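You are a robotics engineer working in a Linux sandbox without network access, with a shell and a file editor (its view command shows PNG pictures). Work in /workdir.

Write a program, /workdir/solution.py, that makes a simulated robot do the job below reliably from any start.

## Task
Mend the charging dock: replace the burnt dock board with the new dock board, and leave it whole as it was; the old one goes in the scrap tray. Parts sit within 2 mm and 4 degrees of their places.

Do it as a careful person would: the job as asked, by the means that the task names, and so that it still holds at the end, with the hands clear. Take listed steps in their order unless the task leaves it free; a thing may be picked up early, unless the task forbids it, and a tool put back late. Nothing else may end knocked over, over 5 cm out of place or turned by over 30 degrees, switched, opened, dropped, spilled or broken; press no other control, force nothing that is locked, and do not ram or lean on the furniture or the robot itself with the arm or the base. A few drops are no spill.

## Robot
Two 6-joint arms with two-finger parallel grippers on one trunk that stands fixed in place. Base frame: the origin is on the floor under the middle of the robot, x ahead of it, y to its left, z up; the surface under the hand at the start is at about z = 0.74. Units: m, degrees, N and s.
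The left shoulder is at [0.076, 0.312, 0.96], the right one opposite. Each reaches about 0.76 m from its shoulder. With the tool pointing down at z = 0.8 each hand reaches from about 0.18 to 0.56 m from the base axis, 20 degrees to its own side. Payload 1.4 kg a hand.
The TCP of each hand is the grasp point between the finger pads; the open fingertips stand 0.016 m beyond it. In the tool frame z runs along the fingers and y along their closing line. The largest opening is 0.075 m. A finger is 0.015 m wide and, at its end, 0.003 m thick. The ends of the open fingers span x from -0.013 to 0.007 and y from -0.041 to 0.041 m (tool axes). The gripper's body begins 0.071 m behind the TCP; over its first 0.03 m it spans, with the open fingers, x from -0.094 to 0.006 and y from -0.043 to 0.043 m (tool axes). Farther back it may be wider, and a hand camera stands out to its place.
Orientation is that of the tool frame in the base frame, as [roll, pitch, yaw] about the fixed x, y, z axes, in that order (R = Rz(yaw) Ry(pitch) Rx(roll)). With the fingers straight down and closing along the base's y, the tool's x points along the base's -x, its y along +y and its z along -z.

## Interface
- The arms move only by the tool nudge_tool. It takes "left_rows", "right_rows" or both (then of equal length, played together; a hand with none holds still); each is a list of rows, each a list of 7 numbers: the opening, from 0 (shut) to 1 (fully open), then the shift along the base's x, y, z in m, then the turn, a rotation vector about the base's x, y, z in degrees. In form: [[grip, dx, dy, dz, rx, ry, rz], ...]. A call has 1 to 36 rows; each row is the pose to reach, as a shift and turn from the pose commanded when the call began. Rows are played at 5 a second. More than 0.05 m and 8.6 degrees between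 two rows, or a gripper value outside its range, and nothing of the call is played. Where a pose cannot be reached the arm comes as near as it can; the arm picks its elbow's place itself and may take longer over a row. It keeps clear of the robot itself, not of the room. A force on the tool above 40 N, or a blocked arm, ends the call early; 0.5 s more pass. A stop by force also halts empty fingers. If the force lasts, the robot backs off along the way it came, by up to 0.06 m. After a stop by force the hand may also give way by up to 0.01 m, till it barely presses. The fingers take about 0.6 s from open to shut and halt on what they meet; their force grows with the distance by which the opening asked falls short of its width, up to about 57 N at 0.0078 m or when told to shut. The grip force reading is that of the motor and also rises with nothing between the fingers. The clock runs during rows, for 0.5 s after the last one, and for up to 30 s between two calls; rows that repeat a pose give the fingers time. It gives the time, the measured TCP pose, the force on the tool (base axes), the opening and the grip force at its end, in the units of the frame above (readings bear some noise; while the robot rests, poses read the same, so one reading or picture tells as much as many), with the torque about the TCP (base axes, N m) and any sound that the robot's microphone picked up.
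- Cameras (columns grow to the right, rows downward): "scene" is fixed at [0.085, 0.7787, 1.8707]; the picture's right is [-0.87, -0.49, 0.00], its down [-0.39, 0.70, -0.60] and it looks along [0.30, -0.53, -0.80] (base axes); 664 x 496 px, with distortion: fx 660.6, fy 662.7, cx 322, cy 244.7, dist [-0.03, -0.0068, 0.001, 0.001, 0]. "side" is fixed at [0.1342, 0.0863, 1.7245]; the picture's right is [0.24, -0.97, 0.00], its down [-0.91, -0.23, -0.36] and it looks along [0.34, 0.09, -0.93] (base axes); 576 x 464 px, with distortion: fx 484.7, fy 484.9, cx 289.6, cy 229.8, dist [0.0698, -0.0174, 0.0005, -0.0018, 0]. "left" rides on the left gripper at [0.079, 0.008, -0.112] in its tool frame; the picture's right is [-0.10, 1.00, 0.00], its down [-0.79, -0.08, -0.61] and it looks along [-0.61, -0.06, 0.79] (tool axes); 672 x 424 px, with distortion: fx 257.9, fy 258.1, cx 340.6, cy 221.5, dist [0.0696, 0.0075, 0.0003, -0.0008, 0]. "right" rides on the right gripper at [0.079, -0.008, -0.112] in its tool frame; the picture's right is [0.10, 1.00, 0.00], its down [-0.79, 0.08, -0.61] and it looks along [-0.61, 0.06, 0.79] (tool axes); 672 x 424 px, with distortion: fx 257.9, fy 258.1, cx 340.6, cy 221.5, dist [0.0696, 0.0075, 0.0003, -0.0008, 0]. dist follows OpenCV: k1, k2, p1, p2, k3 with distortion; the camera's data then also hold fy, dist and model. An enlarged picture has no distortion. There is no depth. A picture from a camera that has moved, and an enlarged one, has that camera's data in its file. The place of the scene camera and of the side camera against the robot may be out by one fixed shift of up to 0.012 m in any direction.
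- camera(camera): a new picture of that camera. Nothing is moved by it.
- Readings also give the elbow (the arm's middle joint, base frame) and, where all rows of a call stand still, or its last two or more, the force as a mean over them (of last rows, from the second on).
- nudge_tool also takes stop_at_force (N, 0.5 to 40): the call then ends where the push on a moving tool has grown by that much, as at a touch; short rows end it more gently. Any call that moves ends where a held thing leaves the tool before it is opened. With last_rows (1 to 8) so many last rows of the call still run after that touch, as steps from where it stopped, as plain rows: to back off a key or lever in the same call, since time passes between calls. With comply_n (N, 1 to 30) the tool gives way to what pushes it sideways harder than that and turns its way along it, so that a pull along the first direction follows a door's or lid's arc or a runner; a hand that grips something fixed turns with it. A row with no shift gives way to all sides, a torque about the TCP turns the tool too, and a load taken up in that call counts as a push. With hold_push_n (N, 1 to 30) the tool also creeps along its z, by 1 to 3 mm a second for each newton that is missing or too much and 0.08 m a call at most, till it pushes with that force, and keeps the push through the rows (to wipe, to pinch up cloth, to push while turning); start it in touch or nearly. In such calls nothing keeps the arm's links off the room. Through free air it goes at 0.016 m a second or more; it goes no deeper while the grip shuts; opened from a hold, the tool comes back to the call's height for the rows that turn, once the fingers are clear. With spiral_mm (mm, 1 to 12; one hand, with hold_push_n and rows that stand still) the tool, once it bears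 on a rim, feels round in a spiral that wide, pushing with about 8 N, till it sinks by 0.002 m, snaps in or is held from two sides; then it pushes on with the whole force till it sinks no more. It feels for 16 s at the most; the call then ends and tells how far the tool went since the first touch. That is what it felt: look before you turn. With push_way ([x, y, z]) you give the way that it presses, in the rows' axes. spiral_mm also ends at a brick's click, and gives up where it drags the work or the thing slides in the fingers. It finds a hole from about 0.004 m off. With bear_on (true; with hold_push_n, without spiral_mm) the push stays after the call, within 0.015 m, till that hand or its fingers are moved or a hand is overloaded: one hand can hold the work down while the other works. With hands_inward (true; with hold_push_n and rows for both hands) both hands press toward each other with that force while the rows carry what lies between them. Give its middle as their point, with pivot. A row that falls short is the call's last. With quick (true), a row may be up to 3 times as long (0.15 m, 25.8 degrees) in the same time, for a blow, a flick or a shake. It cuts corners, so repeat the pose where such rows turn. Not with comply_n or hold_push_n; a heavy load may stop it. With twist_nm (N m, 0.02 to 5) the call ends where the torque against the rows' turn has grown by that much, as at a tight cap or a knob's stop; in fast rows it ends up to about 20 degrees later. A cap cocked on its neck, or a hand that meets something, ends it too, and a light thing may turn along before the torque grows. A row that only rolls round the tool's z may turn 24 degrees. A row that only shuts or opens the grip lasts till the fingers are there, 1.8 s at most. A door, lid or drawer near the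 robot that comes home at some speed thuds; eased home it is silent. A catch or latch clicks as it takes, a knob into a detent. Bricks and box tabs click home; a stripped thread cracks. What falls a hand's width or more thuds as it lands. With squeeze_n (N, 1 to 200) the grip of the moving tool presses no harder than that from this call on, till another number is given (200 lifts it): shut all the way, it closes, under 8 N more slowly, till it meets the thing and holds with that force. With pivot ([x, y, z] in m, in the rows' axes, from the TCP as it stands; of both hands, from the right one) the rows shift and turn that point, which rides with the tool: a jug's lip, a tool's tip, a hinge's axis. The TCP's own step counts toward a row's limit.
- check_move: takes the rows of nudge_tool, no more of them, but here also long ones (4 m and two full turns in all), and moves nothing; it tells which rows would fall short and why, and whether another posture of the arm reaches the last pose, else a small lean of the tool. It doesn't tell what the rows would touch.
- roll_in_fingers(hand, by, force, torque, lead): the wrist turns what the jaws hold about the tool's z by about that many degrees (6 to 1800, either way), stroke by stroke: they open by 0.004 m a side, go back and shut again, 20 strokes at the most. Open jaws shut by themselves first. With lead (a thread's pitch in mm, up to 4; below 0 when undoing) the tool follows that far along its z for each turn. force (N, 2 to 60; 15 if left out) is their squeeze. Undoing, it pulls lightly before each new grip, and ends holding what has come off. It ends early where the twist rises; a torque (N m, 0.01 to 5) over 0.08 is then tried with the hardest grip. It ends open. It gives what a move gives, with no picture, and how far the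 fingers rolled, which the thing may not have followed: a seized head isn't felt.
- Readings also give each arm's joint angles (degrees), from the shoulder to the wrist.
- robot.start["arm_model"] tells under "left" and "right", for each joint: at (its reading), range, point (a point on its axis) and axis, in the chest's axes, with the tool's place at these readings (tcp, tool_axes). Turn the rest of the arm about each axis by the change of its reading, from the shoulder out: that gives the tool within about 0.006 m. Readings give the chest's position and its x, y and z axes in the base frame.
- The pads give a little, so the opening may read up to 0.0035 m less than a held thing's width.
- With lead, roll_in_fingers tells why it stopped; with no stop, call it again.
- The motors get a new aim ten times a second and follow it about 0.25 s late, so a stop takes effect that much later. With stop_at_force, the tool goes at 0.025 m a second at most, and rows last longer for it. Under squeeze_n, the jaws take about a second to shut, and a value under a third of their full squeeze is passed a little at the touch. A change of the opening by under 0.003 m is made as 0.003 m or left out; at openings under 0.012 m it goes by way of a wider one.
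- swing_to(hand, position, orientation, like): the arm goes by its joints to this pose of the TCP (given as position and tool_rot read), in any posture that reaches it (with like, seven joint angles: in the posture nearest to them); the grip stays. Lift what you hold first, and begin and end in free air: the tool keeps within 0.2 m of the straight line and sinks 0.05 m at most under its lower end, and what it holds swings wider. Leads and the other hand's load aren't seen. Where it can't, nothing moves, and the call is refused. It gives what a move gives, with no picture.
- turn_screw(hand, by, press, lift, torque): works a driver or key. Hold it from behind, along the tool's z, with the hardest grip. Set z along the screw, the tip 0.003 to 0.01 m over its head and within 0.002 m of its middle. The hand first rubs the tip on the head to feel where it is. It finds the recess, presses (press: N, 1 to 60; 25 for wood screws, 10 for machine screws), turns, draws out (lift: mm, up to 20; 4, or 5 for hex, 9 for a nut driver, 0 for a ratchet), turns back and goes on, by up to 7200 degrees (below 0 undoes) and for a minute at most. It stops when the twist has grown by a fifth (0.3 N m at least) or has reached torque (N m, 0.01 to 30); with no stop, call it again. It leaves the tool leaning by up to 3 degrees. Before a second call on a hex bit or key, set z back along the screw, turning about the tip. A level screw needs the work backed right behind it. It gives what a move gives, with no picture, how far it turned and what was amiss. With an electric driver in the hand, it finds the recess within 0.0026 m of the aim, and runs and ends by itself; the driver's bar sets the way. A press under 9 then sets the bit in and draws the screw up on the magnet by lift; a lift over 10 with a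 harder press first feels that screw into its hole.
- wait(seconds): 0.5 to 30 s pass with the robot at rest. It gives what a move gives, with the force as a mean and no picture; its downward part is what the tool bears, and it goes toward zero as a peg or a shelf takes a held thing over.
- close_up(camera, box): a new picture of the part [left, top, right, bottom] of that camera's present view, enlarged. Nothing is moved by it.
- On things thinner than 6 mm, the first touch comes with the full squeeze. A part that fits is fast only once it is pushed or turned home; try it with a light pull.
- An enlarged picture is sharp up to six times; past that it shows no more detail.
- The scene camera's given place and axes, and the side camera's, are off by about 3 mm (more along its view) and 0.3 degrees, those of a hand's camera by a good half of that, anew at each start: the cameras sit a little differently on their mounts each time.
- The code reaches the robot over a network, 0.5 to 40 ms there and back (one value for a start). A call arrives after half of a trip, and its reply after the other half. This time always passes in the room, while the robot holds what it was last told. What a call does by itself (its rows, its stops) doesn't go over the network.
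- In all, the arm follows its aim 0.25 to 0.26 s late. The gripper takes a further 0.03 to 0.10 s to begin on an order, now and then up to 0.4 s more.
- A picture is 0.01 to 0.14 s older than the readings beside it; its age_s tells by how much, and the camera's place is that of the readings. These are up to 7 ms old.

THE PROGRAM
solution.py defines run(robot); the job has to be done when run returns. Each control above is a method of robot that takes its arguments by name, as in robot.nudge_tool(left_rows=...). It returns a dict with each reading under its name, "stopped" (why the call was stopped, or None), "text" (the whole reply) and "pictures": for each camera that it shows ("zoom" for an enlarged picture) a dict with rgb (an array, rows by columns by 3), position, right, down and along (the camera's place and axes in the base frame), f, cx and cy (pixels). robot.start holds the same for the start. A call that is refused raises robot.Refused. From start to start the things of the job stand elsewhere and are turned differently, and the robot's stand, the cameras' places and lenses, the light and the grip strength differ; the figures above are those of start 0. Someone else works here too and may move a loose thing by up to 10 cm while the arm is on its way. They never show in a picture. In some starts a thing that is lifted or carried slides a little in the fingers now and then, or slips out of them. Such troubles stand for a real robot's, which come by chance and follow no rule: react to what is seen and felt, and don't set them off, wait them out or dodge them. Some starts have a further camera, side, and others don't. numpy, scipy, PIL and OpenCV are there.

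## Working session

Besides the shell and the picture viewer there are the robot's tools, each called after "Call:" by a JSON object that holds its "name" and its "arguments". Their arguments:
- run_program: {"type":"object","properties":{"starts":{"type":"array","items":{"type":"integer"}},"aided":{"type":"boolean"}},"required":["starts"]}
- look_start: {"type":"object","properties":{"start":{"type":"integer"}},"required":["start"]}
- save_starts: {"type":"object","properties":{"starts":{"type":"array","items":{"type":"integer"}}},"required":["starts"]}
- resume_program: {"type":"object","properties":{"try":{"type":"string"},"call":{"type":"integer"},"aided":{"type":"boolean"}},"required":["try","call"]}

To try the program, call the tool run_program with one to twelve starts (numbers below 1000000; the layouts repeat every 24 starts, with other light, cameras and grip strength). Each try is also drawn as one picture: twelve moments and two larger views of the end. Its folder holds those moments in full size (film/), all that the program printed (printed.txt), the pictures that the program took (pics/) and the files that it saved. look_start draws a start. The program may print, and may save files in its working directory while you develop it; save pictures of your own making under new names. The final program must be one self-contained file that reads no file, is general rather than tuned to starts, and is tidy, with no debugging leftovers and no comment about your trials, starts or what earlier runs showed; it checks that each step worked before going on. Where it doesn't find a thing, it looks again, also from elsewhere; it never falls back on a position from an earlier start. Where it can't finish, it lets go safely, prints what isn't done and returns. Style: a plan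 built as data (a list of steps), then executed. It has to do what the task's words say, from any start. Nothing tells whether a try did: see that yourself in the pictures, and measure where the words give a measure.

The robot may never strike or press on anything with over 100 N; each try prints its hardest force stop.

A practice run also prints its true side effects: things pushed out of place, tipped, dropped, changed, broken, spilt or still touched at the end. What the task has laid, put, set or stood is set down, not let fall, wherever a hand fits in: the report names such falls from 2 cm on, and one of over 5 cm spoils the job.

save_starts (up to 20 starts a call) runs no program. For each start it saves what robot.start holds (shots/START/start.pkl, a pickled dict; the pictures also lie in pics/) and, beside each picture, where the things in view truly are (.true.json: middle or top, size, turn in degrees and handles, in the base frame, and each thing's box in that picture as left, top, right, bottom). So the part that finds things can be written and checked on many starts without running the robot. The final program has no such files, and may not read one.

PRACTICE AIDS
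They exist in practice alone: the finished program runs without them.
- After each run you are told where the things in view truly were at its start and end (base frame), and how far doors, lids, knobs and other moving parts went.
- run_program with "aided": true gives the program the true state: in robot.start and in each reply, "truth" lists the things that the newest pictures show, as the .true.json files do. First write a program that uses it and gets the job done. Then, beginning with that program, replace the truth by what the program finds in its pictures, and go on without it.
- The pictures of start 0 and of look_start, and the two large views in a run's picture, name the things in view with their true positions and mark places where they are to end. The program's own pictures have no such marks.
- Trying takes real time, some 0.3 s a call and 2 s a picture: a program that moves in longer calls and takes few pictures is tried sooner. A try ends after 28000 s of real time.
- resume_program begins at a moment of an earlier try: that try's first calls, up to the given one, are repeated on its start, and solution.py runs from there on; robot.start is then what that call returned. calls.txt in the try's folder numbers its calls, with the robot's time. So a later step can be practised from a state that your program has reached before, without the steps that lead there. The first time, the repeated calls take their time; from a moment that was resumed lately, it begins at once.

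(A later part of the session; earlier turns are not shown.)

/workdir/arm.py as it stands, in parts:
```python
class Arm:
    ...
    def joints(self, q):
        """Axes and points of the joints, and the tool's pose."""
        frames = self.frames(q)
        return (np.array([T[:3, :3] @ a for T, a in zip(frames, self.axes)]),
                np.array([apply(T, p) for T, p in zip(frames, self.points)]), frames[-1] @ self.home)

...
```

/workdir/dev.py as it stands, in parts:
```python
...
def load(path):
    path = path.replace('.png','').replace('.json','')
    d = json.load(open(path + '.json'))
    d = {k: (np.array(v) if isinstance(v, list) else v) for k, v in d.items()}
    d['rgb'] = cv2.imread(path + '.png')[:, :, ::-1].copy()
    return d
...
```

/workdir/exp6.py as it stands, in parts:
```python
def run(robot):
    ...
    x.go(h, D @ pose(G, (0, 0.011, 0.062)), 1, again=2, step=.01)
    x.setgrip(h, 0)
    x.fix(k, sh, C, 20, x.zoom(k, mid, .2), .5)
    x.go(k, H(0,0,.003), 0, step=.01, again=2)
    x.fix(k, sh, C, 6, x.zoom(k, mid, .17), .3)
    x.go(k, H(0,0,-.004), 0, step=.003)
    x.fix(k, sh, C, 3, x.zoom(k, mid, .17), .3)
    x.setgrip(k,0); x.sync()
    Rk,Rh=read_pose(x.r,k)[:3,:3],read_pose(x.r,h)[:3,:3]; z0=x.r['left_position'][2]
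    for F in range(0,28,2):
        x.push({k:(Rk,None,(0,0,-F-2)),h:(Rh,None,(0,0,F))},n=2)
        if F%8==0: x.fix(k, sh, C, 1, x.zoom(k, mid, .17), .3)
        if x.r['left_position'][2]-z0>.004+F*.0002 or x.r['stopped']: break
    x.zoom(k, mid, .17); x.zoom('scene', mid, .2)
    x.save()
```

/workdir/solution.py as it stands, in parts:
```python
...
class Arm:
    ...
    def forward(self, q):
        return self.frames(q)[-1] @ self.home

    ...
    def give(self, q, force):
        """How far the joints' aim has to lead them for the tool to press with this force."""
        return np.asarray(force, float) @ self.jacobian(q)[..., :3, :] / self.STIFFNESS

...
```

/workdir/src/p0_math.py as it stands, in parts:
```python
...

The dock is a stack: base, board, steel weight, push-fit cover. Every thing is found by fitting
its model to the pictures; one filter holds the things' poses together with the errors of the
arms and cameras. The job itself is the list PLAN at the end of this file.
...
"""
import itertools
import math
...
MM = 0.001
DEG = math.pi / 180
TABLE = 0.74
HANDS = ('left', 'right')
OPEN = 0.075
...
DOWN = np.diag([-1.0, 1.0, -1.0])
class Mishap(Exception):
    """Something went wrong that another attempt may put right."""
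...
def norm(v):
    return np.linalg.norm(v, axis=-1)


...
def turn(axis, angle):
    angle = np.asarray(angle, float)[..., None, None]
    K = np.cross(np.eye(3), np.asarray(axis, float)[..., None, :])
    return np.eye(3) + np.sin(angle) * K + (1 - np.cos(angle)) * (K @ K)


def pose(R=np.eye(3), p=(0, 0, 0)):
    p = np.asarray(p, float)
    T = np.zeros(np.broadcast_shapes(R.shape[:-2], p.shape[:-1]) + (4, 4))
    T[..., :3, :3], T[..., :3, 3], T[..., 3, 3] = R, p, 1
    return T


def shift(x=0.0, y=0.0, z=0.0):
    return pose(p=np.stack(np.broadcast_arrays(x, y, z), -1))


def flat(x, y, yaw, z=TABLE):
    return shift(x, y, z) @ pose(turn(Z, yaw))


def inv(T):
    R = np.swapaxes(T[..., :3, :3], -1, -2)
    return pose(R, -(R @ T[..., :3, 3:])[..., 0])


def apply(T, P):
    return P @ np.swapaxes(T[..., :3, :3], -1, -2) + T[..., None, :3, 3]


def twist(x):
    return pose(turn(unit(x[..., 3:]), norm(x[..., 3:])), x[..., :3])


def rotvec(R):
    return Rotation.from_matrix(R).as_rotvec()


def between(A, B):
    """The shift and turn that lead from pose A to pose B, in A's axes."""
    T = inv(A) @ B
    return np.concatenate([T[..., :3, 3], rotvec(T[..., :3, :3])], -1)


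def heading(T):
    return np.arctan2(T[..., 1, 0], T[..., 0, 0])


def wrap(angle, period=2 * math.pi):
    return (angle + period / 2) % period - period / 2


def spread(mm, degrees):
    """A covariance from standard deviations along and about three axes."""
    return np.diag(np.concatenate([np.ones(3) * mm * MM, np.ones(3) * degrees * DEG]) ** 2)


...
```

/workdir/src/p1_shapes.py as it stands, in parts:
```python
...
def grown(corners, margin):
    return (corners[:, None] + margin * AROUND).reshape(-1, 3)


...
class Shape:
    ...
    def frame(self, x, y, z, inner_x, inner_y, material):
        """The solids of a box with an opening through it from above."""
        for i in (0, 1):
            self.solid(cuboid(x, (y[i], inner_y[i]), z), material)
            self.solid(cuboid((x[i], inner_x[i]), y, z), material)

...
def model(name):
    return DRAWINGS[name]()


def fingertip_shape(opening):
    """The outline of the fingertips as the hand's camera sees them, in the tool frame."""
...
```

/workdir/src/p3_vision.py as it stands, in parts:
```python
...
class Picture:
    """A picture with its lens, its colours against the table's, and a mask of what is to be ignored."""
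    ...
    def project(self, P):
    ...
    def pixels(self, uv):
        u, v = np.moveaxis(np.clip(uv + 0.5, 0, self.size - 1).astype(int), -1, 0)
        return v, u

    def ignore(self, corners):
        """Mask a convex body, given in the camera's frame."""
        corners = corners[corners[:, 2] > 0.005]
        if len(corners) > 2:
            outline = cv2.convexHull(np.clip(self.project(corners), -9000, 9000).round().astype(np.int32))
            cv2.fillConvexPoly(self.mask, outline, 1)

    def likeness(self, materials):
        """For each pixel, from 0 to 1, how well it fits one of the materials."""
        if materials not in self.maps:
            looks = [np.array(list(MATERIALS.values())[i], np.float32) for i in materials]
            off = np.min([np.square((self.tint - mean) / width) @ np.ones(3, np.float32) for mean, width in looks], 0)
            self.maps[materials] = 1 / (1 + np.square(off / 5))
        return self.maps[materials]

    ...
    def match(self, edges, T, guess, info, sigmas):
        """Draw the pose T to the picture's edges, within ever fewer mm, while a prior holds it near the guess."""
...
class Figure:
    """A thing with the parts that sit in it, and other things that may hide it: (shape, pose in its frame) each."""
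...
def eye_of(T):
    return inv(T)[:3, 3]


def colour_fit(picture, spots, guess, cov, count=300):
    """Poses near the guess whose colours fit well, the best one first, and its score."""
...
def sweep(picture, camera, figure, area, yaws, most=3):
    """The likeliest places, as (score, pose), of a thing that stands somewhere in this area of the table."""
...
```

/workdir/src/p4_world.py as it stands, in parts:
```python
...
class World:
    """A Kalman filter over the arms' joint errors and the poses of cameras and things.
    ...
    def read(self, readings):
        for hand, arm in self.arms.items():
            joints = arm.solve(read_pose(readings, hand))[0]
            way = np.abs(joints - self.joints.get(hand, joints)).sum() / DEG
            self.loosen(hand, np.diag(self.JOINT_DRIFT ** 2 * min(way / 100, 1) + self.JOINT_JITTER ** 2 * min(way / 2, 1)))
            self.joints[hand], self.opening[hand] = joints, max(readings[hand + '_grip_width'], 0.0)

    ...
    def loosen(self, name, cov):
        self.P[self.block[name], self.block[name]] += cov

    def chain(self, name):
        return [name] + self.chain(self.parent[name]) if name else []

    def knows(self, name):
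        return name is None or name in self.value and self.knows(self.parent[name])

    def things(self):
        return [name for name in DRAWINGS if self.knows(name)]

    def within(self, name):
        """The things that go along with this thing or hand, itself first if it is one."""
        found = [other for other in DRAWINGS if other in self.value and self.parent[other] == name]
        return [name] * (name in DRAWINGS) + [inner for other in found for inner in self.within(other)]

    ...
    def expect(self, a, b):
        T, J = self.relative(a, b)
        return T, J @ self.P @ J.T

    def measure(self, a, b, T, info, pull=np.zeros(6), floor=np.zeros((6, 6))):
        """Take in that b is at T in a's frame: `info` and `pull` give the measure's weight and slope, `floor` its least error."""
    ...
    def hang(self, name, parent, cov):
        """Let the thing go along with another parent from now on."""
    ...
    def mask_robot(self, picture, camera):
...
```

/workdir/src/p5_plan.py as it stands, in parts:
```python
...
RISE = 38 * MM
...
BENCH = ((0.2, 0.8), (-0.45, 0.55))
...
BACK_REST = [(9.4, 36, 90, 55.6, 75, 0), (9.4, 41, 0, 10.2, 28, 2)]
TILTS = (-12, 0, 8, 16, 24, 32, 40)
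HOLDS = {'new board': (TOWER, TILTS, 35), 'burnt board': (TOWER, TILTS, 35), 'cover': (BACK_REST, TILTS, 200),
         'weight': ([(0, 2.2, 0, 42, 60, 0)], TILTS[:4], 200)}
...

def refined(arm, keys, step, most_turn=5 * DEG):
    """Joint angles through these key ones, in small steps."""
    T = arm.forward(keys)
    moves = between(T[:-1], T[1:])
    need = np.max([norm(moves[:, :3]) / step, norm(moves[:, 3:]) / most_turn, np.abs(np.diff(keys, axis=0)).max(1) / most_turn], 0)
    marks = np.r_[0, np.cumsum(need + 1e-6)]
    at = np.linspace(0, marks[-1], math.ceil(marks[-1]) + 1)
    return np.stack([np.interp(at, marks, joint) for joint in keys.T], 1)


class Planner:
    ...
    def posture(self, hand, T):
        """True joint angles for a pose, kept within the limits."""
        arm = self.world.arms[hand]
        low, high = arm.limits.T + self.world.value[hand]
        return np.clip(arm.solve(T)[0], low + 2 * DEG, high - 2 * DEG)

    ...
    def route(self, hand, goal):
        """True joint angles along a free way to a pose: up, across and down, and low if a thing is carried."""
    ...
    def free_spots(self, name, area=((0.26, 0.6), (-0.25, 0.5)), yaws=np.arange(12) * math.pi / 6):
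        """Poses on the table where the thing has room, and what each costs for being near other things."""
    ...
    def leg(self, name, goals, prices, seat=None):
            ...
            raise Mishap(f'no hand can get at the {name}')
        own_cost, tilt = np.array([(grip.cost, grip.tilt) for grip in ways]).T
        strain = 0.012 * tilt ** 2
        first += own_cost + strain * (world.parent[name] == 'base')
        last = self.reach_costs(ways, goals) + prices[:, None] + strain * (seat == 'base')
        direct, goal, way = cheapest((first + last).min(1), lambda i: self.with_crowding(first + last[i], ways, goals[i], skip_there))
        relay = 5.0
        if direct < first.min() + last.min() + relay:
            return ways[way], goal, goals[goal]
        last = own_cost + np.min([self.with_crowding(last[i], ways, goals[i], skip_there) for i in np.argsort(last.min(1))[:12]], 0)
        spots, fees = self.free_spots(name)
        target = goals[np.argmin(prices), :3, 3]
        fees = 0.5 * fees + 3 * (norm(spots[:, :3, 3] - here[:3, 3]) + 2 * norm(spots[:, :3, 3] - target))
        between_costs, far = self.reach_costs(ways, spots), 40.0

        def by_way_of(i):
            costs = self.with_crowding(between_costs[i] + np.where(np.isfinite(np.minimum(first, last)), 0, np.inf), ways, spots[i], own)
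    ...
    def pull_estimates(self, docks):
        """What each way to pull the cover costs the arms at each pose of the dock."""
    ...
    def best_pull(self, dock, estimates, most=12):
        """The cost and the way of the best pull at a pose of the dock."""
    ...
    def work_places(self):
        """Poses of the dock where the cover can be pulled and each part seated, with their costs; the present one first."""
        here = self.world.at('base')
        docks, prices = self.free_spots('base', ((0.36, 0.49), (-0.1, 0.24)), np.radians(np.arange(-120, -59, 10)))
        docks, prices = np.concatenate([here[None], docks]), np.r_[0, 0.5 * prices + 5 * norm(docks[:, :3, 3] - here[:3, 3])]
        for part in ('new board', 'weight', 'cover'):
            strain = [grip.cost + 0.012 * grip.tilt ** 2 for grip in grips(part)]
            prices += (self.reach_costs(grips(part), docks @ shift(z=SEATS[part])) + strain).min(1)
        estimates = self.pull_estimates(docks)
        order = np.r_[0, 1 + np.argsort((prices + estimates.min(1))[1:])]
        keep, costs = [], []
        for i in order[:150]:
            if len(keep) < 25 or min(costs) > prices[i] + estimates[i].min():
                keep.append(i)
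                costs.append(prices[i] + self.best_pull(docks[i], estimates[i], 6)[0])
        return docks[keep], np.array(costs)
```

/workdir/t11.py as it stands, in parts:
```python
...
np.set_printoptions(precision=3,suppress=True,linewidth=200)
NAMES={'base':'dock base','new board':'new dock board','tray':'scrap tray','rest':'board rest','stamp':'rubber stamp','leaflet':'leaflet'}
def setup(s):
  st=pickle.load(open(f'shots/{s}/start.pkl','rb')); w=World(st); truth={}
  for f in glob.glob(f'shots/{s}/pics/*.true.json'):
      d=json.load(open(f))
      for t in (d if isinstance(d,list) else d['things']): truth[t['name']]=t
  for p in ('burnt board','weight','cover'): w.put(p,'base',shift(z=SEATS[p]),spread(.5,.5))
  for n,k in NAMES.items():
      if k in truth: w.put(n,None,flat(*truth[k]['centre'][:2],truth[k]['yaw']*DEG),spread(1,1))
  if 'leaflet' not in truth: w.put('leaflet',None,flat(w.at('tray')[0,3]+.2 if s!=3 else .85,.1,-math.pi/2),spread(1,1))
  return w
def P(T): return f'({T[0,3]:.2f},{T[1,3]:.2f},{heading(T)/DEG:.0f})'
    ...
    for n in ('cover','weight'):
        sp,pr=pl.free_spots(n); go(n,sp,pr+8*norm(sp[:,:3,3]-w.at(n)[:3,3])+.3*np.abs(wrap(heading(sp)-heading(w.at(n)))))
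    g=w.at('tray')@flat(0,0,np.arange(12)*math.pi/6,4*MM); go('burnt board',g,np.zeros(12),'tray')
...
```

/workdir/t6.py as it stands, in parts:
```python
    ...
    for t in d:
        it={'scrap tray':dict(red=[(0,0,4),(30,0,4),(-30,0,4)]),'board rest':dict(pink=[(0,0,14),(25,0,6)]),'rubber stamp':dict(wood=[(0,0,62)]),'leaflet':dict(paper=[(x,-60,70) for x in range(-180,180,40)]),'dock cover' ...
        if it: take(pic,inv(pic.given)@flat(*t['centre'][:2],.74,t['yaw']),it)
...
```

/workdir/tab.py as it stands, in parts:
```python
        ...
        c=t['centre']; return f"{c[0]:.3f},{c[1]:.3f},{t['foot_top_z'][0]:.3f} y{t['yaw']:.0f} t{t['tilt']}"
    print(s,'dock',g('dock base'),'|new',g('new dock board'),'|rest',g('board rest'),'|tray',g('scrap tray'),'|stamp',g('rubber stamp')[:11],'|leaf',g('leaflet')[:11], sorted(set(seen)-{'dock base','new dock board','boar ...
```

View /workdir/v/a.png

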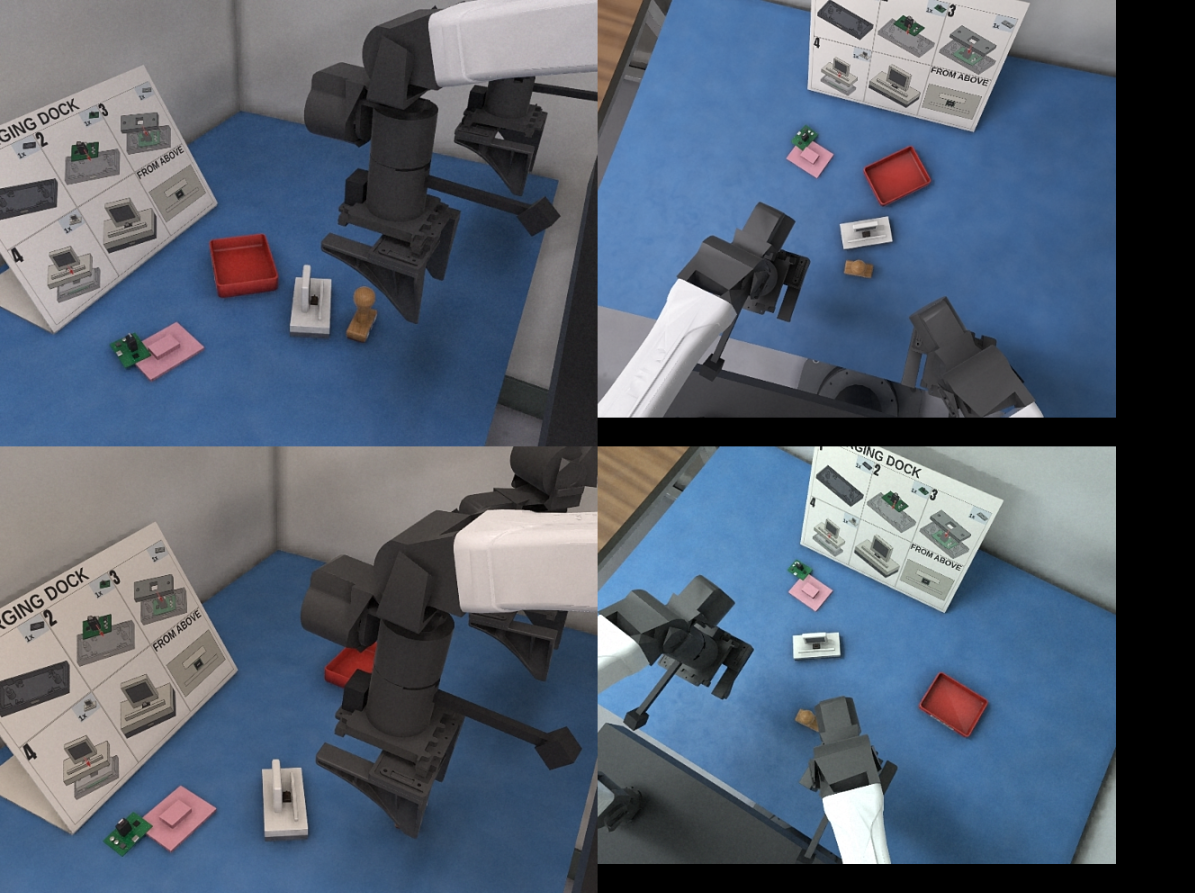

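```bash
cd /workdir && python3 - <<'EOF'
s=open('src/p5_plan.py').read()
s=s.replace("TILTS = (-12, 0, 8, 16, 24, 32, 40)","TILTS = (-12, 0, 8, 16, 24, 32, 39, 45)")
s=s.replace("""        docks, prices = np.concatenate([here[None], docks]), np.r_[0, 0.5 * prices + 5 * norm(docks[:, :3, 3] - here[:3, 3])]
""","""        docks = np.concatenate([here[None], docks])
        prices = np.r_[0, 0.5 * prices] + remoteness(docks, here)
""")
s=s.replace('''def refined(arm''','''def remoteness(poses, T):
    return 7 * norm(poses[:, :3, 3] - T[:3, 3]) + 0.6 * np.abs(wrap(heading(poses) - heading(T)))


def refined(arm''')
s=s.replace("np.radians(np.arange(-120, -59, 10))","np.radians(np.arange(-130, -49, 10))")
open('src/p5_plan.py','w').write(s)
s=open('t11.py').read()
s=s.replace("truth[k]['yaw']*DEG),spread(1,1))","truth[k]['yaw']*DEG,truth[k]['centre'][2]-.014 if n=='new board' else TABLE),spread(1,1))")
a=s.index("  if 'leaflet' not in truth"); b=s.index("  return w")
s=s[:a]+'''  best=[]
  for cam in ('side','scene'):
      pic=Picture(st['pictures'][cam]); w.mask_robot(pic,cam)
      best+=sweep(pic,w.at(cam+' camera'),Figure(w.members('leaflet')),((.65,1.0),(-.4,.5)),np.radians([-110,-100,-90,-80,-70]))
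  sc,T=max(best,key=lambda b:b[0]); w.put('leaflet',None,T,spread(1,1)); print(s,'leaf',round(sc,2),P(T),truth.get('leaflet',{}).get('centre'),truth.get('leaflet',{}).get('yaw'))
'''+s[b:]
s=s.replace("pr+8*norm(sp[:,:3,3]-w.at(n)[:3,3])+.3*np.abs(wrap(heading(sp)-heading(w.at(n))))","pr+remoteness(sp,w.at(n))")
open('t11.py','w').write(s)
EOF
python3 t11.py $(seq 0 23) > v/plan.txt 2>&1 &
cat > src/p6_rig.py <<'EOF'


# ---------------------------------------------------------------- moving and looking

ROUGH = ('leaflet', 'stamp', 'rest', 'tray')
PARK = {hand: pose(turn(Z, -25 * DEG * side) @ DOWN, (0.25, 0.33 * side, 0.97)) for hand, side in zip(HANDS, (1, -1))}
LOOKOUTS = [{hand: pose(turn(Z, yaw * DEG * side) @ turn(Y, -lean * DEG) @ DOWN, (x, y * side, 0.95))
             for hand, side in zip(HANDS, (1, -1))}
            for x, y, yaw, lean in ((0.4, 0.2, -20, 5), (0.42, 0.33, 10, 10), (0.36, 0.14, -50, 0))]


class Rig:
    """The robot as it moves and looks, keeping the world's model up to date."""
    PLAY = np.radians([0.14, 0.33, 0.24, 0.21, 0.22, 0.17])

    def __init__(self, robot):
        self.robot, self.world = robot, World(robot.start)
        self.planner = Planner(self.world)
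        self.lenses = {name: Picture(robot.start['pictures'][name]) for name in self.world.cameras}
        self.tables = {name: picture.table for name, picture in self.lenses.items()}
        self.readings, self.heard = robot.start, ''
        self.grip = {hand: min(self.world.opening[hand] / OPEN, 1.0) for hand in HANDS}
        self.load = dict.fromkeys(HANDS, 0.0)
        self.lead, self.sag, self.slack = ({hand: np.zeros(6) for hand in HANDS} for _ in range(3))

    def note(self, reply):
        if 'left_position' in reply:
            self.readings = reply
            self.world.read(reply)
        self.heard += ' '.join(line for line in reply.get('text', '').splitlines() if 'heard' in line)
        return reply

    def drive(self, paths, push=None, step=0.02, **options):
        """Move hands through true joint angles. The aim leads the soft joints by their friction, load and push (N, down).

        Without a push, the hand is taken to be in free air, and what it falls short by is learnt.
        """
        world, aims, sides = self.world, {}, {}
        before = dict(world.joints)
        for hand, path in paths.items():
            arm, path = world.arms[hand], np.vstack([before[hand], path - world.value[hand]])
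            side = [self.slack[hand]]
            for change in np.diff(path, axis=0):
                side.append(np.clip(side[-1] + change / (0.12 * DEG), -1, 1))
            force = Z * (self.load[hand] - (push or {}).get(hand, 0))
            keys = path + arm.give(path, force) + self.sag[hand] + self.PLAY * side
            keys[0] = before[hand] + self.lead[hand]
            aims[hand], sides[hand] = refined(arm, keys, step, min(5, 300 * step) * DEG), side[-1]
        count = max(map(len, aims.values()))
        for first in range(0, count - 1, 24):
            rows = {}
            for hand, aim in aims.items():
                T = world.arms[hand].forward(aim[np.minimum(np.arange(first, min(first + 25, count)), len(aim) - 1)])
                turns = rotvec(T[1:, :3, :3] @ T[0, :3, :3].T) / DEG
                rows[hand + '_rows'] = np.c_[np.full(len(turns), self.grip[hand]), T[1:, :3, 3] - T[0, :3, 3], turns].tolist()
            reply = self.note(self.robot.nudge_tool(**rows, **options))
            if reply['stopped']:
                break
        for hand, aim in aims.items():
            arm, q = world.arms[hand], world.joints[hand]
            self.lead[hand], self.slack[hand] = aim[-1] - q, sides[hand]
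            spare = self.lead[hand] - arm.give(q, Z * self.load[hand]) - self.sag[hand]
            if reply['stopped'] or 'out of reach' in reply['text']:
                self.lead[hand] = self.lead[hand] - spare
            elif push is None:
                moved = np.abs(q - before[hand]) > 0.2 * DEG
                self.slack[hand] = np.where(moved, sides[hand], np.clip(spare / self.PLAY, -1, 1))
                self.sag[hand] = np.clip(self.sag[hand] + 0.6 * (spare - self.PLAY * self.slack[hand]), -2.5 * DEG, 2.5 * DEG)
        if reply['stopped']:
            raise Mishap(f"a move was stopped ({reply['stopped']})")

    def line(self, hand, goal, count=3):
        here = self.world.at(hand)
        return self.planner.posture(hand, here @ twist(np.arange(1, count + 1)[:, None] / count * between(here, goal)))

    def settle(self, hand, goal, tolerance=1.2 * MM, tries=3, step=0.008):
        """Go straight to a near pose, and correct till the hand is there."""
        for _ in range(tries):
            self.drive({hand: self.line(hand, goal)}, step=step)
            error = between(self.world.at(hand), goal)
            if norm(error[:3]) < tolerance and norm(error[3:]) < tolerance / 0.08:
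                break

    def bear(self, pushes, goals=None):
        """Let hands push down (N; up if below 0) from the height they have; at these poses, or where they are."""
        paths = {}
        for hand in pushes:
            T = np.array(goals[hand] if goals else self.world.at(hand))
            T[2, 3] = self.world.at(hand)[2, 3]
            paths[hand] = self.planner.posture(hand, T[None])
        self.drive(paths, pushes, step=0.006)

    def travel(self, hand, goal):
        self.drive({hand: self.planner.route(hand, goal)}, step=0.02 if self.world.within(hand) else 0.03)

    def fingers(self, hand, opening, squeeze=200):
        self.grip[hand] = opening / OPEN
        self.note(self.robot.nudge_tool(**{hand + '_rows': [[self.grip[hand], 0, 0, 0, 0, 0, 0]] * 3}, squeeze_n=squeeze))

    def park(self, hand, goal=None):
        goal = PARK[hand] if goal is None else goal
        if norm(between(self.world.at(hand), goal)) > 0.12 or norm(between(self.world.at(hand), goal)[:3]) > 0.03:
            self.travel(hand, goal)

    def picture(self, camera, points=None):
        """A new picture with the robot masked; enlarged, if points (in the camera's frame) are to fill it."""
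        if points is None:
            reply = self.robot.camera(camera=camera)
        else:
            lens = self.lenses[camera]
            uv = np.clip(lens.project(points), 0, lens.size)
            half = lens.size * np.clip(0.55 * (np.ptp(uv, axis=0) / lens.size).max(), 0.08, 0.5)
            middle = np.clip((uv.min(0) + uv.max(0)) / 2, half, lens.size - half)
            reply = self.robot.close_up(camera=camera, box=np.r_[middle - half, middle + half].tolist())
        picture = Picture(self.note(reply)['pictures'][camera if points is None else 'zoom'], self.tables[camera])
        self.world.mask_robot(picture, camera)
        return picture

    def enlarge(self, camera, *names):
        points = []
        for name in names:
            T, cov = self.world.expect(camera + ' camera', name)
            steps = 2.5 * np.linalg.cholesky(cov + spread(1, 1)).T
            points.append(apply(T @ twist(np.vstack([steps, -steps])), Figure(self.world.members(name)).corners).reshape(-1, 3))
        return self.picture(camera, np.vstack(points))

    def accept(self, camera, name, fit):
        """Take a fit into the world's model, if it is good enough."""
        if name in ROUGH:
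            good, info = fit.colour > 0.55, np.linalg.inv(spread((4, 4, 8), (6, 6, 4)))
            fit = fit._replace(info=info, pull=np.zeros(6)) if fit.quality < 0.5 else fit
        else:
            good = fit.quality > 0.42 and fit.share > 0.15
        if good:
            floor = spread(1.5, 1.5) if name in ROUGH else spread(0.2, 0.25)
            self.world.measure(camera + ' camera', name, fit.pose, fit.info, fit.pull, floor)
        return good

    def look(self, camera, *names):
        """Measure things that are about where they are believed to be; tell whether all of them were seen."""
        picture, seen = self.enlarge(camera, *names), []
        for name in names:
            fit = locate(picture, self.world.figure(name), *self.world.expect(camera + ' camera', name))
            seen.append(self.accept(camera, name, fit))
        return all(seen)

    def watch(self, camera, *names):
        if not self.look(camera, *names):
            raise Mishap(f"the {' or the '.join(names)} is not seen where it should be")

    def calibrate(self, hand):
        """Find how the hand's camera sits from where it sees the fingertips."""
        T, cov = self.world.expect(hand + ' camera', hand)
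        edges, info = fingertip_shape(self.world.opening[hand]), np.linalg.inv(cov)
        picture = self.picture(hand, apply(T, grown(edges[0], 0.01)))
        picture.mask[1:-1, 1:-1] = 0
        starts = T @ shift(*(2 * MM * np.vstack([np.zeros(3), np.eye(3), -np.eye(3)])).T)
        fit = max((picture.match(edges, start, T, info, (3, 2, 1.4, 1, 0.7, 0.5, 0.3, 0.3)) for start in starts), key=lambda f: f.quality)
        if fit.quality > 0.55:
            self.world.measure(hand + ' camera', hand, fit.pose, fit.info, fit.pull, spread(0.3, 0.3))

    def hide_things(self, picture, camera, names):
        picture = copy.copy(picture)
        picture.mask, view = picture.mask.copy(), inv(self.world.at(camera + ' camera'))
        for name in names:
            for solid in model(name).solids:
                picture.ignore(apply(view @ self.world.at(name), grown(solid.corners, (20 if name == 'leaflet' else 4) * MM)))
        return picture

    def is_gone(self, name, pictures):
        """Whether the pictures show that a thing is not at its believed place."""
        scores = []
        for camera, picture in pictures.items():
            T, cov = self.world.expect(camera + ' camera', name)
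            whole, spots = Figure(self.world.members(name)).spots(eye_of(T), 2000), self.world.figure(name).spots(eye_of(T), 2000)
            if (picture.mask[picture.pixels(picture.project(apply(T, spots[0])))] == 0).sum() > 0.6 * len(whole[0]):
                near, score = colour_fit(picture, self.world.figure(name).spots(eye_of(T)), T, cov + spread(1, 1), 120)
                scores.append(score)
        return max(scores, default=1) < 0.55

    def find(self, name, pictures):
        """Search the wide pictures for a thing, and make sure of it in an enlarged one."""
        world, figure = self.world, Figure(self.world.members(name))
        area, yaws = BENCH, np.arange(16) * math.pi / 8
        if name == 'leaflet':
            area, yaws = ((0.65, 1.0), BENCH[1]), np.radians(np.arange(-120, -59, 10))
        grounds = ('rest', 'tray') if 'board' in name else ()
        others = set(world.things()) - set(world.within(name)) - set(grounds)
        found = [(score - 0.1 * (camera in HANDS), camera, T) for camera, picture in pictures.items()
                 for score, T in sweep(self.hide_things(picture, camera, others), world.at(camera + ' camera'), figure, area, yaws)]
        before = world.at(name) if world.knows(name) else None
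        loose = spread((10, 10, 4), (7, 7, 10)) if grounds else LYING + spread((10, 10, 0), (0, 0, 10))
        for score, camera, T in sorted(found, key=lambda item: -item[0])[:4]:
            if score < 0.42:
                break
            trial = copy.deepcopy(world)
            self.world.put(name, None, T, loose)
            picture, fits = self.enlarge(camera, name), []
            for yaw in (0,) if name in ROUGH else (0, 180) + (45, 90, 135, 225, 270, 315) * bool(grounds):
                world.put(name, None, T @ flat(0, 0, yaw * DEG, 0), loose)
                fit = locate(picture, world.figure(name), *world.expect(camera + ' camera', name))
                kept = 0 if before is None else 0.03 * math.cos(heading(world.at(name)) - heading(before))
                fits.append((fit.quality + 0.5 * fit.colour + kept, fit, world.at(name)))
            _, fit, T = max(fits, key=lambda item: item[0])
            world.put(name, None, T, loose)
            if fit.colour > 0.4 and self.accept(camera, name, fit):
                return True
            world.P, world.value, world.parent = trial.P, trial.value, trial.parent
        return False

    def survey(self, needed=(), doubted=()):
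        """Check where the loose things lie, and search for those that are missing; from elsewhere, too, if they are needed."""
        world = self.world
        pictures = {camera: self.picture(camera) for camera in world.cameras if camera not in HANDS}
        loose = [name for name in DRAWINGS if world.parent.get(name) is None]
        missing = [name for name in loose if name in doubted or not world.knows(name) or self.is_gone(name, pictures)]
        missing = [name for name in missing if not self.find(name, pictures)]
        for lookout in [PARK] + LOOKOUTS:
            if not set(missing) & set(needed):
                break
            for hand in HANDS:
                self.park(hand, None if world.within(hand) else lookout[hand])
            pictures = {camera: self.picture(camera) for camera in world.cameras}
            missing = [name for name in missing if not self.find(name, pictures)]
        self.mark_foreign(pictures)
        return missing

    def mark_foreign(self, pictures):
        """Note the parts of the table that are taken by something unknown."""
        seen = bare = np.zeros_like(self.planner.foreign)
        for camera in set(pictures) - set(HANDS):
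            picture = self.hide_things(pictures[camera], camera, self.world.things())
            at = picture.pixels(picture.project(apply(inv(self.world.at(camera + ' camera')), self.planner.cells)))
            seen, bare = seen | (picture.mask[at] == 0), bare | (picture.likeness((MATERIAL['table'],))[at] > 0.2)
        self.planner.foreign = cv2.morphologyEx((seen & ~bare).astype(np.uint8), cv2.MORPH_OPEN, np.ones((4, 4), np.uint8)) > 0
EOF
cat > src/p7_job.py <<'EOF'


# ---------------------------------------------------------------- the job

# Weight (N) of each thing, and how far (mm) above its seat a part begins to fit closely.
WEIGHTS = {'base': 0.5, 'cover': 0.5, 'weight': 2.2, 'new board': 0.1, 'burnt board': 0.1}
ENTRIES = {'new board': 5, 'weight': 15, 'cover': 7}
Step = namedtuple('Step', 'what action thing')


def raised(T, height):
    return shift(z=height) @ T


def tilt_of(T):
    return math.acos(min(T[2, 2], 1))


class Job(Rig):
    """The steps of the job. Each can be begun again from wherever a mishap has left things."""

    def __init__(self, robot):
        super().__init__(robot)
        for part in ('burnt board', 'weight', 'cover'):
            self.world.put(part, 'base', shift(z=SEATS[part]), spread((0.7, 0.7, 0.2), (0.3, 0.3, 1)))
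        self.width, self.latched, self.home = {}, True, None

    # -------- holding

    def holder(self, name):
        return self.world.parent[name] if self.world.parent.get(name) in HANDS else None

    def check_hold(self, hand):
        if self.world.within(hand) and self.world.opening[hand] < self.width[hand] - 4 * MM:
            raise Mishap(f'the {self.world.within(hand)[0]} has slipped out')

    def drive(self, paths, *arguments, **options):
        super().drive(paths, *arguments, **options)
        for hand in paths:
            self.check_hold(hand)

    def top_of(self, name):
        return ['base'] * (self.world.parent[name] == 'base') + [name]

    def grasp(self, name, grip):
        """Bring the open fingers round a thing, looking on the way down, and shut them."""
        world, hand = self.world, grip.hand
        self.park(HANDS[hand == 'left'])
        self.fingers(hand, grip.opening)
        self.travel(hand, raised(world.at(name) @ grip.pose, RISE + 0.02))
        for height in (RISE, 0.018, 0.0):
            self.watch(hand, *self.top_of(name))
            self.settle(hand, raised(world.at(name) @ grip.pose, height), 1.5 * MM, 2)
        if self.look(hand, name) and norm(between(world.at(hand), world.at(name) @ grip.pose)[:3]) > 1.8 * MM:
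            self.settle(hand, world.at(name) @ grip.pose)
        self.fingers(hand, 0.0, grip.squeeze)
        if abs(world.opening[hand] - grip.width + 1 * MM) > 3 * MM:
            raise Mishap(f'the fingers have not got the {name}')
        self.width[hand] = world.opening[hand]
        if world.parent[name] == 'base':
            world.loosen('base', spread((0.7, 0.7, 0), (0, 0, 0.7)))
        world.hang(name, hand, spread(0.8, 1))

    def lift(self, name):
        world, hand = self.world, self.holder(name)
        start = world.at(hand)
        self.load[hand] = sum(WEIGHTS[part] for part in world.within(name))
        for height in (0.01, 0.022, RISE):
            self.settle(hand, raised(start, height), 2 * MM, 2, 0.006)
        world.loosen(name, spread(0.7, 1.5))
        self.watch(hand, name)

    def release(self, name, parent, opening):
        """Let go of a thing that is supported, and take the hand up from it."""
        world, hand = self.world, self.holder(name)
        self.load[hand] = 0.0
        self.bear({hand: 0})
        world.hang(name, parent, spread((0.8, 0.8, 1.5), 1.5))
        self.fingers(hand, opening)
        self.settle(hand, raised(world.at(hand), RISE), 4 * MM, 2)

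    def lower(self, name, goal, depth=4 * MM):
        """Take a held thing down till it is borne by what is under it, near this pose."""
        world, hand = self.world, self.holder(name)
        tool = goal @ inv(world.value[name])
        for extra in (0, 5 * MM, 10 * MM):
            aim = raised(tool, -depth - extra)
            self.drive({hand: self.line(hand, aim)}, {hand: 0}, 0.004)
            if world.at(hand)[2, 3] > aim[2, 3] + 2.2 * MM:
                return
        raise Mishap(f'nothing bears the {name}')

    def set_down(self, name, goal, opening, parent=None):
        """Set a held thing on the table, or on the tray's floor; the goal is given in the parent's frame."""
        world, hand = self.world, self.holder(name)
        self.travel(hand, raised(world.at(parent) @ goal @ inv(world.value[name]), RISE if parent else 0.025))
        world.loosen(name, spread(1, 2))
        self.watch(hand, name, *[parent] * bool(parent))
        self.settle(hand, raised(world.at(parent) @ goal @ inv(world.value[name]), 6 * MM), 2 * MM, 2)
        self.lower(name, world.at(parent) @ goal)
        self.release(name, parent, opening)
        world.lay(name, (world.at(parent) @ goal)[2, 3])
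        self.watch(hand, name)

    def misfit(self, name):
        """How a part lies off its seat, in the base's frame."""
        return between(self.world.at('base') @ shift(z=SEATS[name]), self.world.at(name))

    def insert(self, name, opening):
        """Line a held part up over its seat, lower it, and try again till it goes all the way down."""
        world, hand = self.world, self.holder(name)

        def tool(height):
            return world.at('base') @ shift(z=SEATS[name] + height) @ inv(world.value[name])

        self.travel(hand, tool(RISE))
        world.loosen(name, spread(1, 2))
        for height in (RISE - 0.004, ENTRIES[name] * MM + 0.011):
            self.watch(hand, name, 'base')
            self.settle(hand, tool(height))
        for _ in range(5):
            for _ in range(3):
                self.watch(hand, name, 'base')
                off = self.misfit(name)
                if norm(off[:2]) < 0.7 * MM and norm(off[3:]) < 0.9 * DEG and abs(off[2] - ENTRIES[name] * MM - 0.003) < 0.002:
                    break
                self.settle(hand, tool(ENTRIES[name] * MM + 0.003), 0.6 * MM, 4)
            self.lower(name, world.at('base') @ shift(z=SEATS[name]))
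            self.bear({hand: self.load[hand] + 2})
            world.loosen(name, spread(0.5, 1))
            world.loosen('base', spread((0.7, 0.7, 0), (0, 0, 0.7)))
            self.watch(hand, name, 'base')
            if self.is_seated(name):
                self.release(name, 'base', opening)
                self.watch(hand, 'base', name)
                return
            self.settle(hand, raised(world.at(hand), ENTRIES[name] * MM + 0.004 - self.misfit(name)[2]), 2 * MM, 2)
        raise Mishap(f'the {name} does not go into its seat')

    def is_seated(self, name):
        off = self.misfit(name)
        highest = apply(twist(off), model(name).corners * (1, 1, 0))[:, 2].max()
        return norm(off[:2]) < 2.5 * MM and abs(off[5]) < 4 * DEG and highest < (3.2 if name == 'cover' else 2.2) * MM

    def carry(self, name, goals, parent=None):
        """Take a thing to the best of the goals, with stops on the table if no one grip will do.

        `goals` gives the poses, in the parent's frame, and their costs.
        """
        world = self.world
        for _ in range(4):
            self.make_sure(name, parent)
            if not self.holder(name):
                self.grasp(name, self.leg(name, goals, parent)[0])
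            if not self.load[self.holder(name)]:
                self.lift(name)
            grip, last, place = self.leg(name, goals, parent)
            if last is None:
                self.set_down(name, place, grip.opening)
            elif parent == 'base':
                return self.insert(name, grip.opening)
            else:
                return self.set_down(name, inv(world.at(parent)) @ place, grip.opening, parent)
        raise Mishap(f'the {name} has not got to its place')

    def leg(self, name, goals, parent):
        poses, prices = goals()
        if not np.isfinite(prices).any():
            raise Mishap(f'there is no room for the {name}')
        return self.planner.leg(name, self.world.at(parent) @ poses, prices, parent)

    def make_sure(self, *names, doubted=()):
        """Look over the table; these things, or what they sit in, must be found."""
        needed = [self.world.chain(name)[-1] if name in self.world.value else name for name in names if name]
        lost = set(self.survey(needed, doubted)) & set(needed)
        if lost:
            raise Mishap(f"the {' and the '.join(sorted(lost))} cannot be found")

    # -------- steps

    def look_round(self, _):
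        self.survey()
        for hand in HANDS:
            self.park(hand)
            for opening in (0.03, 0.065):
                self.fingers(hand, opening)
                self.calibrate(hand)
        self.survey(ROUGH)
        self.make_sure('base', 'new board', 'tray')

    def fetch(self, dock):
        self.make_sure(dock)
        places, costs = self.planner.work_places()
        if costs[0] < min(costs.min() + 4, np.inf) and not self.holder(dock):
            return
        self.home = self.world.at(dock) if self.home is None else self.home
        self.carry(dock, lambda: (places[1:], costs[1:]))

    def unlatch(self, cover):
        """Pull the cover off its catches while the other hand holds the rest of the dock down by its plug."""
        world = self.world
        self.make_sure('base')
        way = self.planner.best_pull(world.at('base'), self.planner.pull_estimates(world.at('base')[None])[0], 40)[1]
        if way is None:
            self.fetch('base')
            raise Mishap('the dock was out of the reach of both hands')
        hand, helper = way.grip.hand, way.helper
        self.grasp(cover, way.grip._replace(pose=shift(z=-SEATS[cover]) @ way.grip.pose))
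        world.hang(cover, 'base', spread(0, 0))
        self.fingers(helper, 0.0)
        self.travel(helper, world.at('base') @ raised(way.path[0], 0.015))
        for goal in way.path[:-1]:
            self.watch(helper, 'base')
            self.settle(helper, world.at('base') @ goal, 1.5 * MM)
        self.watch(helper, 'base')
        self.settle(helper, world.at('base') @ way.path[-2], 1 * MM)
        self.drive({helper: self.line(helper, world.at('base') @ way.path[-1])}, {helper: 2}, 0.004)
        start, self.heard = {name: world.at(name) for name in HANDS}, ''
        world.hang(cover, hand, spread(0.5, 0.5))
        for force in np.arange(3, 32, 1.5):
            self.bear({hand: -force, helper: min(force, 26)}, start)
            if 'pop' in self.heard or world.at(hand)[2, 3] > start[hand][2, 3] + 0.005 + 0.0002 * force:
                break
        self.bear({hand: 0, helper: 0}, start)
        for goal in way.path[-2::-1]:
            self.settle(helper, world.at('base') @ raised(goal, 0.004), 3 * MM, 2)
        self.park(helper)
        if 'pop' not in self.heard:
            self.release(cover, 'base', way.grip.opening)
            raise Mishap('the cover has not come off')
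        self.latched = False
        world.loosen('base', spread((1.5, 1.5, 0), (0, 0, 1.5)))
        self.lift(cover)

    def set_aside(self, name):
        def spots():
            poses, prices = self.planner.free_spots(name)
            return poses, prices + remoteness(poses, self.world.at(name))

        if self.world.parent[name] is not None:
            self.carry(name, spots)

    def scrap(self, name):
        if self.world.parent[name] != 'tray':
            self.carry(name, lambda: (flat(0, 0, np.arange(24) * math.pi / 12, 4 * MM), np.zeros(24)), 'tray')

    def seat(self, name):
        if self.world.parent[name] != 'base' or not self.is_seated(name):
            self.carry(name, lambda: (shift(z=SEATS[name])[None], np.zeros(1)), 'base')
        if not self.is_seated(name):
            raise Mishap(f'the {name} is not in its seat')

    def latch(self, cover):
        """Press the cover home, and try it by lifting the dock a little."""
        world = self.world
        self.seat(cover)
        grip = self.planner.leg(cover, world.at(cover)[None], np.zeros(1), 'base')[0]
        hand = grip.hand
        self.grasp(cover, grip)
        start, self.heard = {hand: world.at(hand)}, ''
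        for force in np.arange(4, 32, 2.5):
            self.bear({hand: force}, start)
            if 'click' in self.heard:
                break
        self.bear({hand: 0}, start)
        self.release(cover, 'base', grip.opening)
        self.watch(hand, 'base', cover)
        if 'click' not in self.heard:
            raise Mishap('the cover has not clicked home')
        self.latched = True

    def put_back(self, dock):
        if self.home is not None:
            self.carry(dock, lambda: (self.home[None], np.zeros(1)))

    def withdraw(self, _):
        for hand in HANDS:
            self.park(hand)

    def recover(self):
        pass


PLAN = [
    Step('look over the table', Job.look_round, None),
    Step('bring the dock within reach of both hands', Job.fetch, 'base'),
    Step('pull the cover off', Job.unlatch, 'cover'),
    Step('set the cover aside', Job.set_aside, 'cover'),
    Step('set the weight aside', Job.set_aside, 'weight'),
    Step('put the burnt board in the scrap tray', Job.scrap, 'burnt board'),
    Step('seat the new board', Job.seat, 'new board'),
    Step('seat the weight', Job.seat, 'weight'),
    Step('seat the cover', Job.seat, 'cover'),
    Step('press the cover home', Job.latch, 'cover'),
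    Step('put the dock back where it stood', Job.put_back, 'base'),
    Step('take the hands clear', Job.withdraw, None),
]


def run(robot):
    job = Job(robot)
    for step in PLAN:
        print('STEP', step.what)
        step.action(job, step.thing)
EOF
sed -i 's/^import itertools/import copy\nimport itertools/' src/p0_math.py
cat > devhooks.py <<'EOF'


# ================= development hooks (not part of the final program)
import time, pickle, traceback, os
np.set_printoptions(precision=1, suppress=True, linewidth=220)
_N = {'dock base': ('base', 10.15), 'dock cover': ('cover', 30.85), 'steel weight': ('weight', 4), 'new dock board': ('new board', 14.3),
      'burnt dock board': ('burnt board', 14.3), 'scrap tray': ('tray', 14), 'board rest': ('rest', 7), 'rubber stamp': ('stamp', 39), 'leaflet': ('leaflet', 133)}
_S = dict(calls=0, pics=0, truth={}, pic=None, job=None, t0=time.time(), n=0, log=[])
class _Rec:
    def __init__(s, r): s.r = r; s.start = r.start
    def __getattr__(s, n):
        def f(**k):
            out = getattr(s.r, n)(**k); _S['calls'] += 1
            if out.get('pictures'):
                _S['pics'] += 1; _S['truth'] = {_N[t['name']][0]: t for t in out.get('truth') or [] if t['name'] in _N}; _S['rgb'] = list(out['pictures'].values())[0]['rgb']
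            x = [l for l in out.get('text', '').split('\n') if 'heard' in l or 'reach' in l]
            if x or out.get('stopped'): print('   !!', _S['calls'], n, out.get('stopped'), x)
            return out
        return f
def _wrap(cls, name, show):
    old = getattr(cls, name)
    def new(self, *a, **k):
        out = old(self, *a, **k); show(self, out, *a, **k); return out
    setattr(cls, name, new)
def _P(T): return f'({T[0,3]*1000:.0f},{T[1,3]*1000:.0f},{(T[2,3]-TABLE)*1000:.1f} y{heading(T)/DEG:.1f} t{tilt_of(T)/DEG:.1f})'
_U = np.array([1e3] * 3 + [1 / DEG] * 3)
_loc = locate
def locate(picture, figure, guess, cov):
    fit = _loc(picture, figure, guess, cov); _S['last'] = (picture, figure, guess, cov, fit); return fit
_acc = Rig.accept
def _accept(self, camera, name, fit):
    picture, figure, guess, cov, _ = _S['last']; guess, cov = self.world.expect(camera + ' camera', name); figure = self.world.figure(name)
    good = _acc(self, camera, name, fit); t = _S['truth'].get(name); e = ''
    if t:
        h = [v[1] for v in _N.values() if v[0] == name][0]; T = self.world.at(name)
        e = f"err {(apply(T, np.array([[0, 0, h * MM]]))[0] - t['centre']) * 1000} {wrap(heading(T) - t['yaw'] * DEG) / DEG:.1f} tt{t.get('tilt', 0)}"
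    m = self.misfit(name) * _U if name in SEATS and self.world.knows('base') and norm(self.misfit(name)[:3]) < .05 else ''
    print(f"  see#{_S['pics']} c{_S['calls']} {camera} {name} {'ok' if good else 'NO'} q{fit.quality:.2f} s{fit.share:.2f} c{fit.colour:.2f} inn {between(guess, fit.pose) * _U} sd {np.sqrt(np.diag(cov)) * _U} {_P(self.world.at(name))} {e} {m}")
    im = _S['rgb'][:, :, ::-1].copy(); im[picture.mask > 0] = im[picture.mask > 0] * .75
    for T, c in ((guess, (0, 0, 255)), (fit.pose, (0, 255, 0) if good else (0, 255, 255))):
        for p in picture.project(apply(T, figure.edges(eye_of(T))[0])): cv2.circle(im, tuple(int(v) for v in np.clip(p + .5, -9, 9999)), 0 if c[2] and not c[1] else 1, c, -1)
    cv2.putText(im, f"{_S['pics']} {camera} {name} q{fit.quality:.2f}", (4, 18), 0, .6, (255, 255, 255), 2)
    cv2.imwrite(f"f{_S['pics']:03d}_{name.replace(' ', '')}.jpg", im, [1, 80])
    ok, jpg = cv2.imencode('.png', _S['rgb'])
    _S['log'].append(dict(pic=_S['pics'], camera=camera, name=name, png=jpg, mask=np.packbits(picture.mask), f=picture.f, centre=picture.centre, table=picture.table, guess=guess, cov=cov, fit=fit.pose, good=good, q=fit.quality,
        members=[(n, inv(self.world.at(name)) @ self.world.at(n)) for n in self.world.within(name)], screens=[(n, inv(self.world.at(name)) @ self.world.at(n)) for n in self.world.things() if n not in self.world.within(name)], truth=_S['truth']))
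    return good
Rig.accept = _accept
_wrap(Rig, 'settle', lambda s, o, hand, goal, *a, **k: print(f"  settle c{_S['calls']} {hand} {_P(s.world.at(hand))[:-6]} err {(s.world.at(hand)[:3, 3] - goal[:3, 3]) * 1000} {norm(between(goal, s.world.at(hand))[3:]) / DEG:.1f} F{s.readings[hand + '_wrist_force']} sag{s.sag[hand] / DEG}"))
_wrap(Rig, 'travel', lambda s, o, hand, goal: print(f"  travel c{_S['calls']} {hand} {_P(s.world.at(hand))} err {(s.world.at(hand)[:3, 3] - goal[:3, 3]) * 1000}"))
_wrap(Rig, 'bear', lambda s, o, pushes, *a: print(f"  bear c{_S['calls']}", *[f"{h} {f} F{s.readings[h + '_wrist_force']} {s.world.at(h)[:3, 3] * 1000} w{s.world.opening[h] * 1000:.1f}" for h, f in pushes.items()]))
_wrap(Rig, 'fingers', lambda s, o, hand, *a: print(f"  fingers c{_S['calls']} {hand} {a} -> {s.world.opening[hand] * 1000:.1f} {s.readings[hand + '_grasp_force']}N"))
_wrap(Rig, 'find', lambda s, o, name, p: print(f"  find {name} {o} in {list(p)}"))
_wrap(Rig, 'calibrate', lambda s, o, hand: print(f"  mount {hand} {s.world.value[hand + ' camera'][:3, 3] * 1000} sd {np.sqrt(np.diag(s.world.expect(hand, hand + ' camera')[1])) * _U}"))
_wrap(Job, 'lower', lambda s, o, name, goal, *a: print(f"  lower c{_S['calls']} {name} {between(goal, s.world.at(name)) * _U} F{s.readings[s.holder(name) + '_wrist_force']}"))
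_wrap(Planner, 'leg', lambda s, o, name, *a: print(f"  leg {name} {o[0].hand} tilt {o[0].tilt} w{o[0].width * 1000:.0f} goal {o[1]} {_P(o[2])} t{time.time() - _S['t0']:.0f}"))
_run = run
def run(robot):
    try: _run(_Rec(robot))
    except Exception: traceback.print_exc(file=__import__('sys').stdout)
    print('calls', _S['calls'], 'pics', _S['pics'], 'time', round(time.time() - _S['t0']), 'cpu', round(time.process_time()))
    pickle.dump(_S['log'], open('fits.pkl', 'wb'))
EOF
cat > build.sh <<'EOF'
#!/bin/bash
cd /workdir; cat src/p[0-9]*.py > solution.py; [ "$1" = dev ] && cat devhooks.py >> solution.py; python3 -c "import solution" && wc -l solution.py
EOF
chmod +x build.sh; ./build.sh dev; wait; cat v/plan.txt | cut -c1-260
```

```text
1753 solution.py
151 3.3839271068573
0 leaf 0.84 (0.79,0.06,-98) None None
0 (0.55,0.07,-50) inf -> (0.38,-0.04,-50) 3.5 pull 1.2 l0 n51 2s |base l-12(0.38,-0.04,-50) |cover l0(0.26,-0.13,-60) |weigh l0(0.34,0.25,-30) |burnt r0 |new b l0 |weigh l0 |cover l0 |base l-12(0.55,0.07,-50)
1 leaf 0.9 (0.77,0.02,-76) None None
1 (0.53,0.13,-134) inf -> (0.46,0.10,-50) 3.7 pull 1.5 l0 n125 5s |base l16(0.46,0.10,-50) |cover l0(0.34,-0.03,-60) |weigh l0(0.32,0.31,-60) |burnt r24 |new b l0 |weigh l0 |cover l0 |base l16(0.53,0.13,-134)
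2 leaf 0.92 (0.73,0.10,-81) [0.727, 0.097, 0.873] -83.0
2 (0.48,0.03,-97) inf -> (0.46,0.06,-50) 3.1 pull 1.1 l0 n97 4s |base l16(0.46,0.06,-50) |cover l0(0.34,0.23,-60) |weigh l0(0.30,-0.09,-30) |burnt r16 |new b l8 |weigh l0 |cover l0 |base l16(0.48,0.03,-97)
3 leaf 0.8 (0.92,0.12,-96) None None
3 (0.51,0.10,-67) 10.3 -> (0.44,-0.08,-110) 2.8 pull 1.0 r0 n90 3s |base l8(0.38,-0.06,-50) |cover r0(0.26,-0.15,-60) |weigh r0(0.46,-0.23,-60) |burnt l0(0.52,0.19,-60) l45 |new b l45(0.52,0.19,-60) l0 |weigh r0 |cover r0 |base l8(0.51,0.10,-67)
4 leaf 0.78 (0.79,0.27,-95) None None
4 (0.43,0.09,-102) inf -> (0.42,0.04,-50) 3.0 pull 1.0 l0 n130 5s |base l0(0.42,0.04,-50) |cover l0(0.30,-0.05,-60) |weigh r0(0.38,-0.23,-60) |burnt r0 |new b l8 |weigh r0 |cover l0 |base l0(0.43,0.09,-102)
5 leaf 0.81 (0.76,0.05,-94) None None
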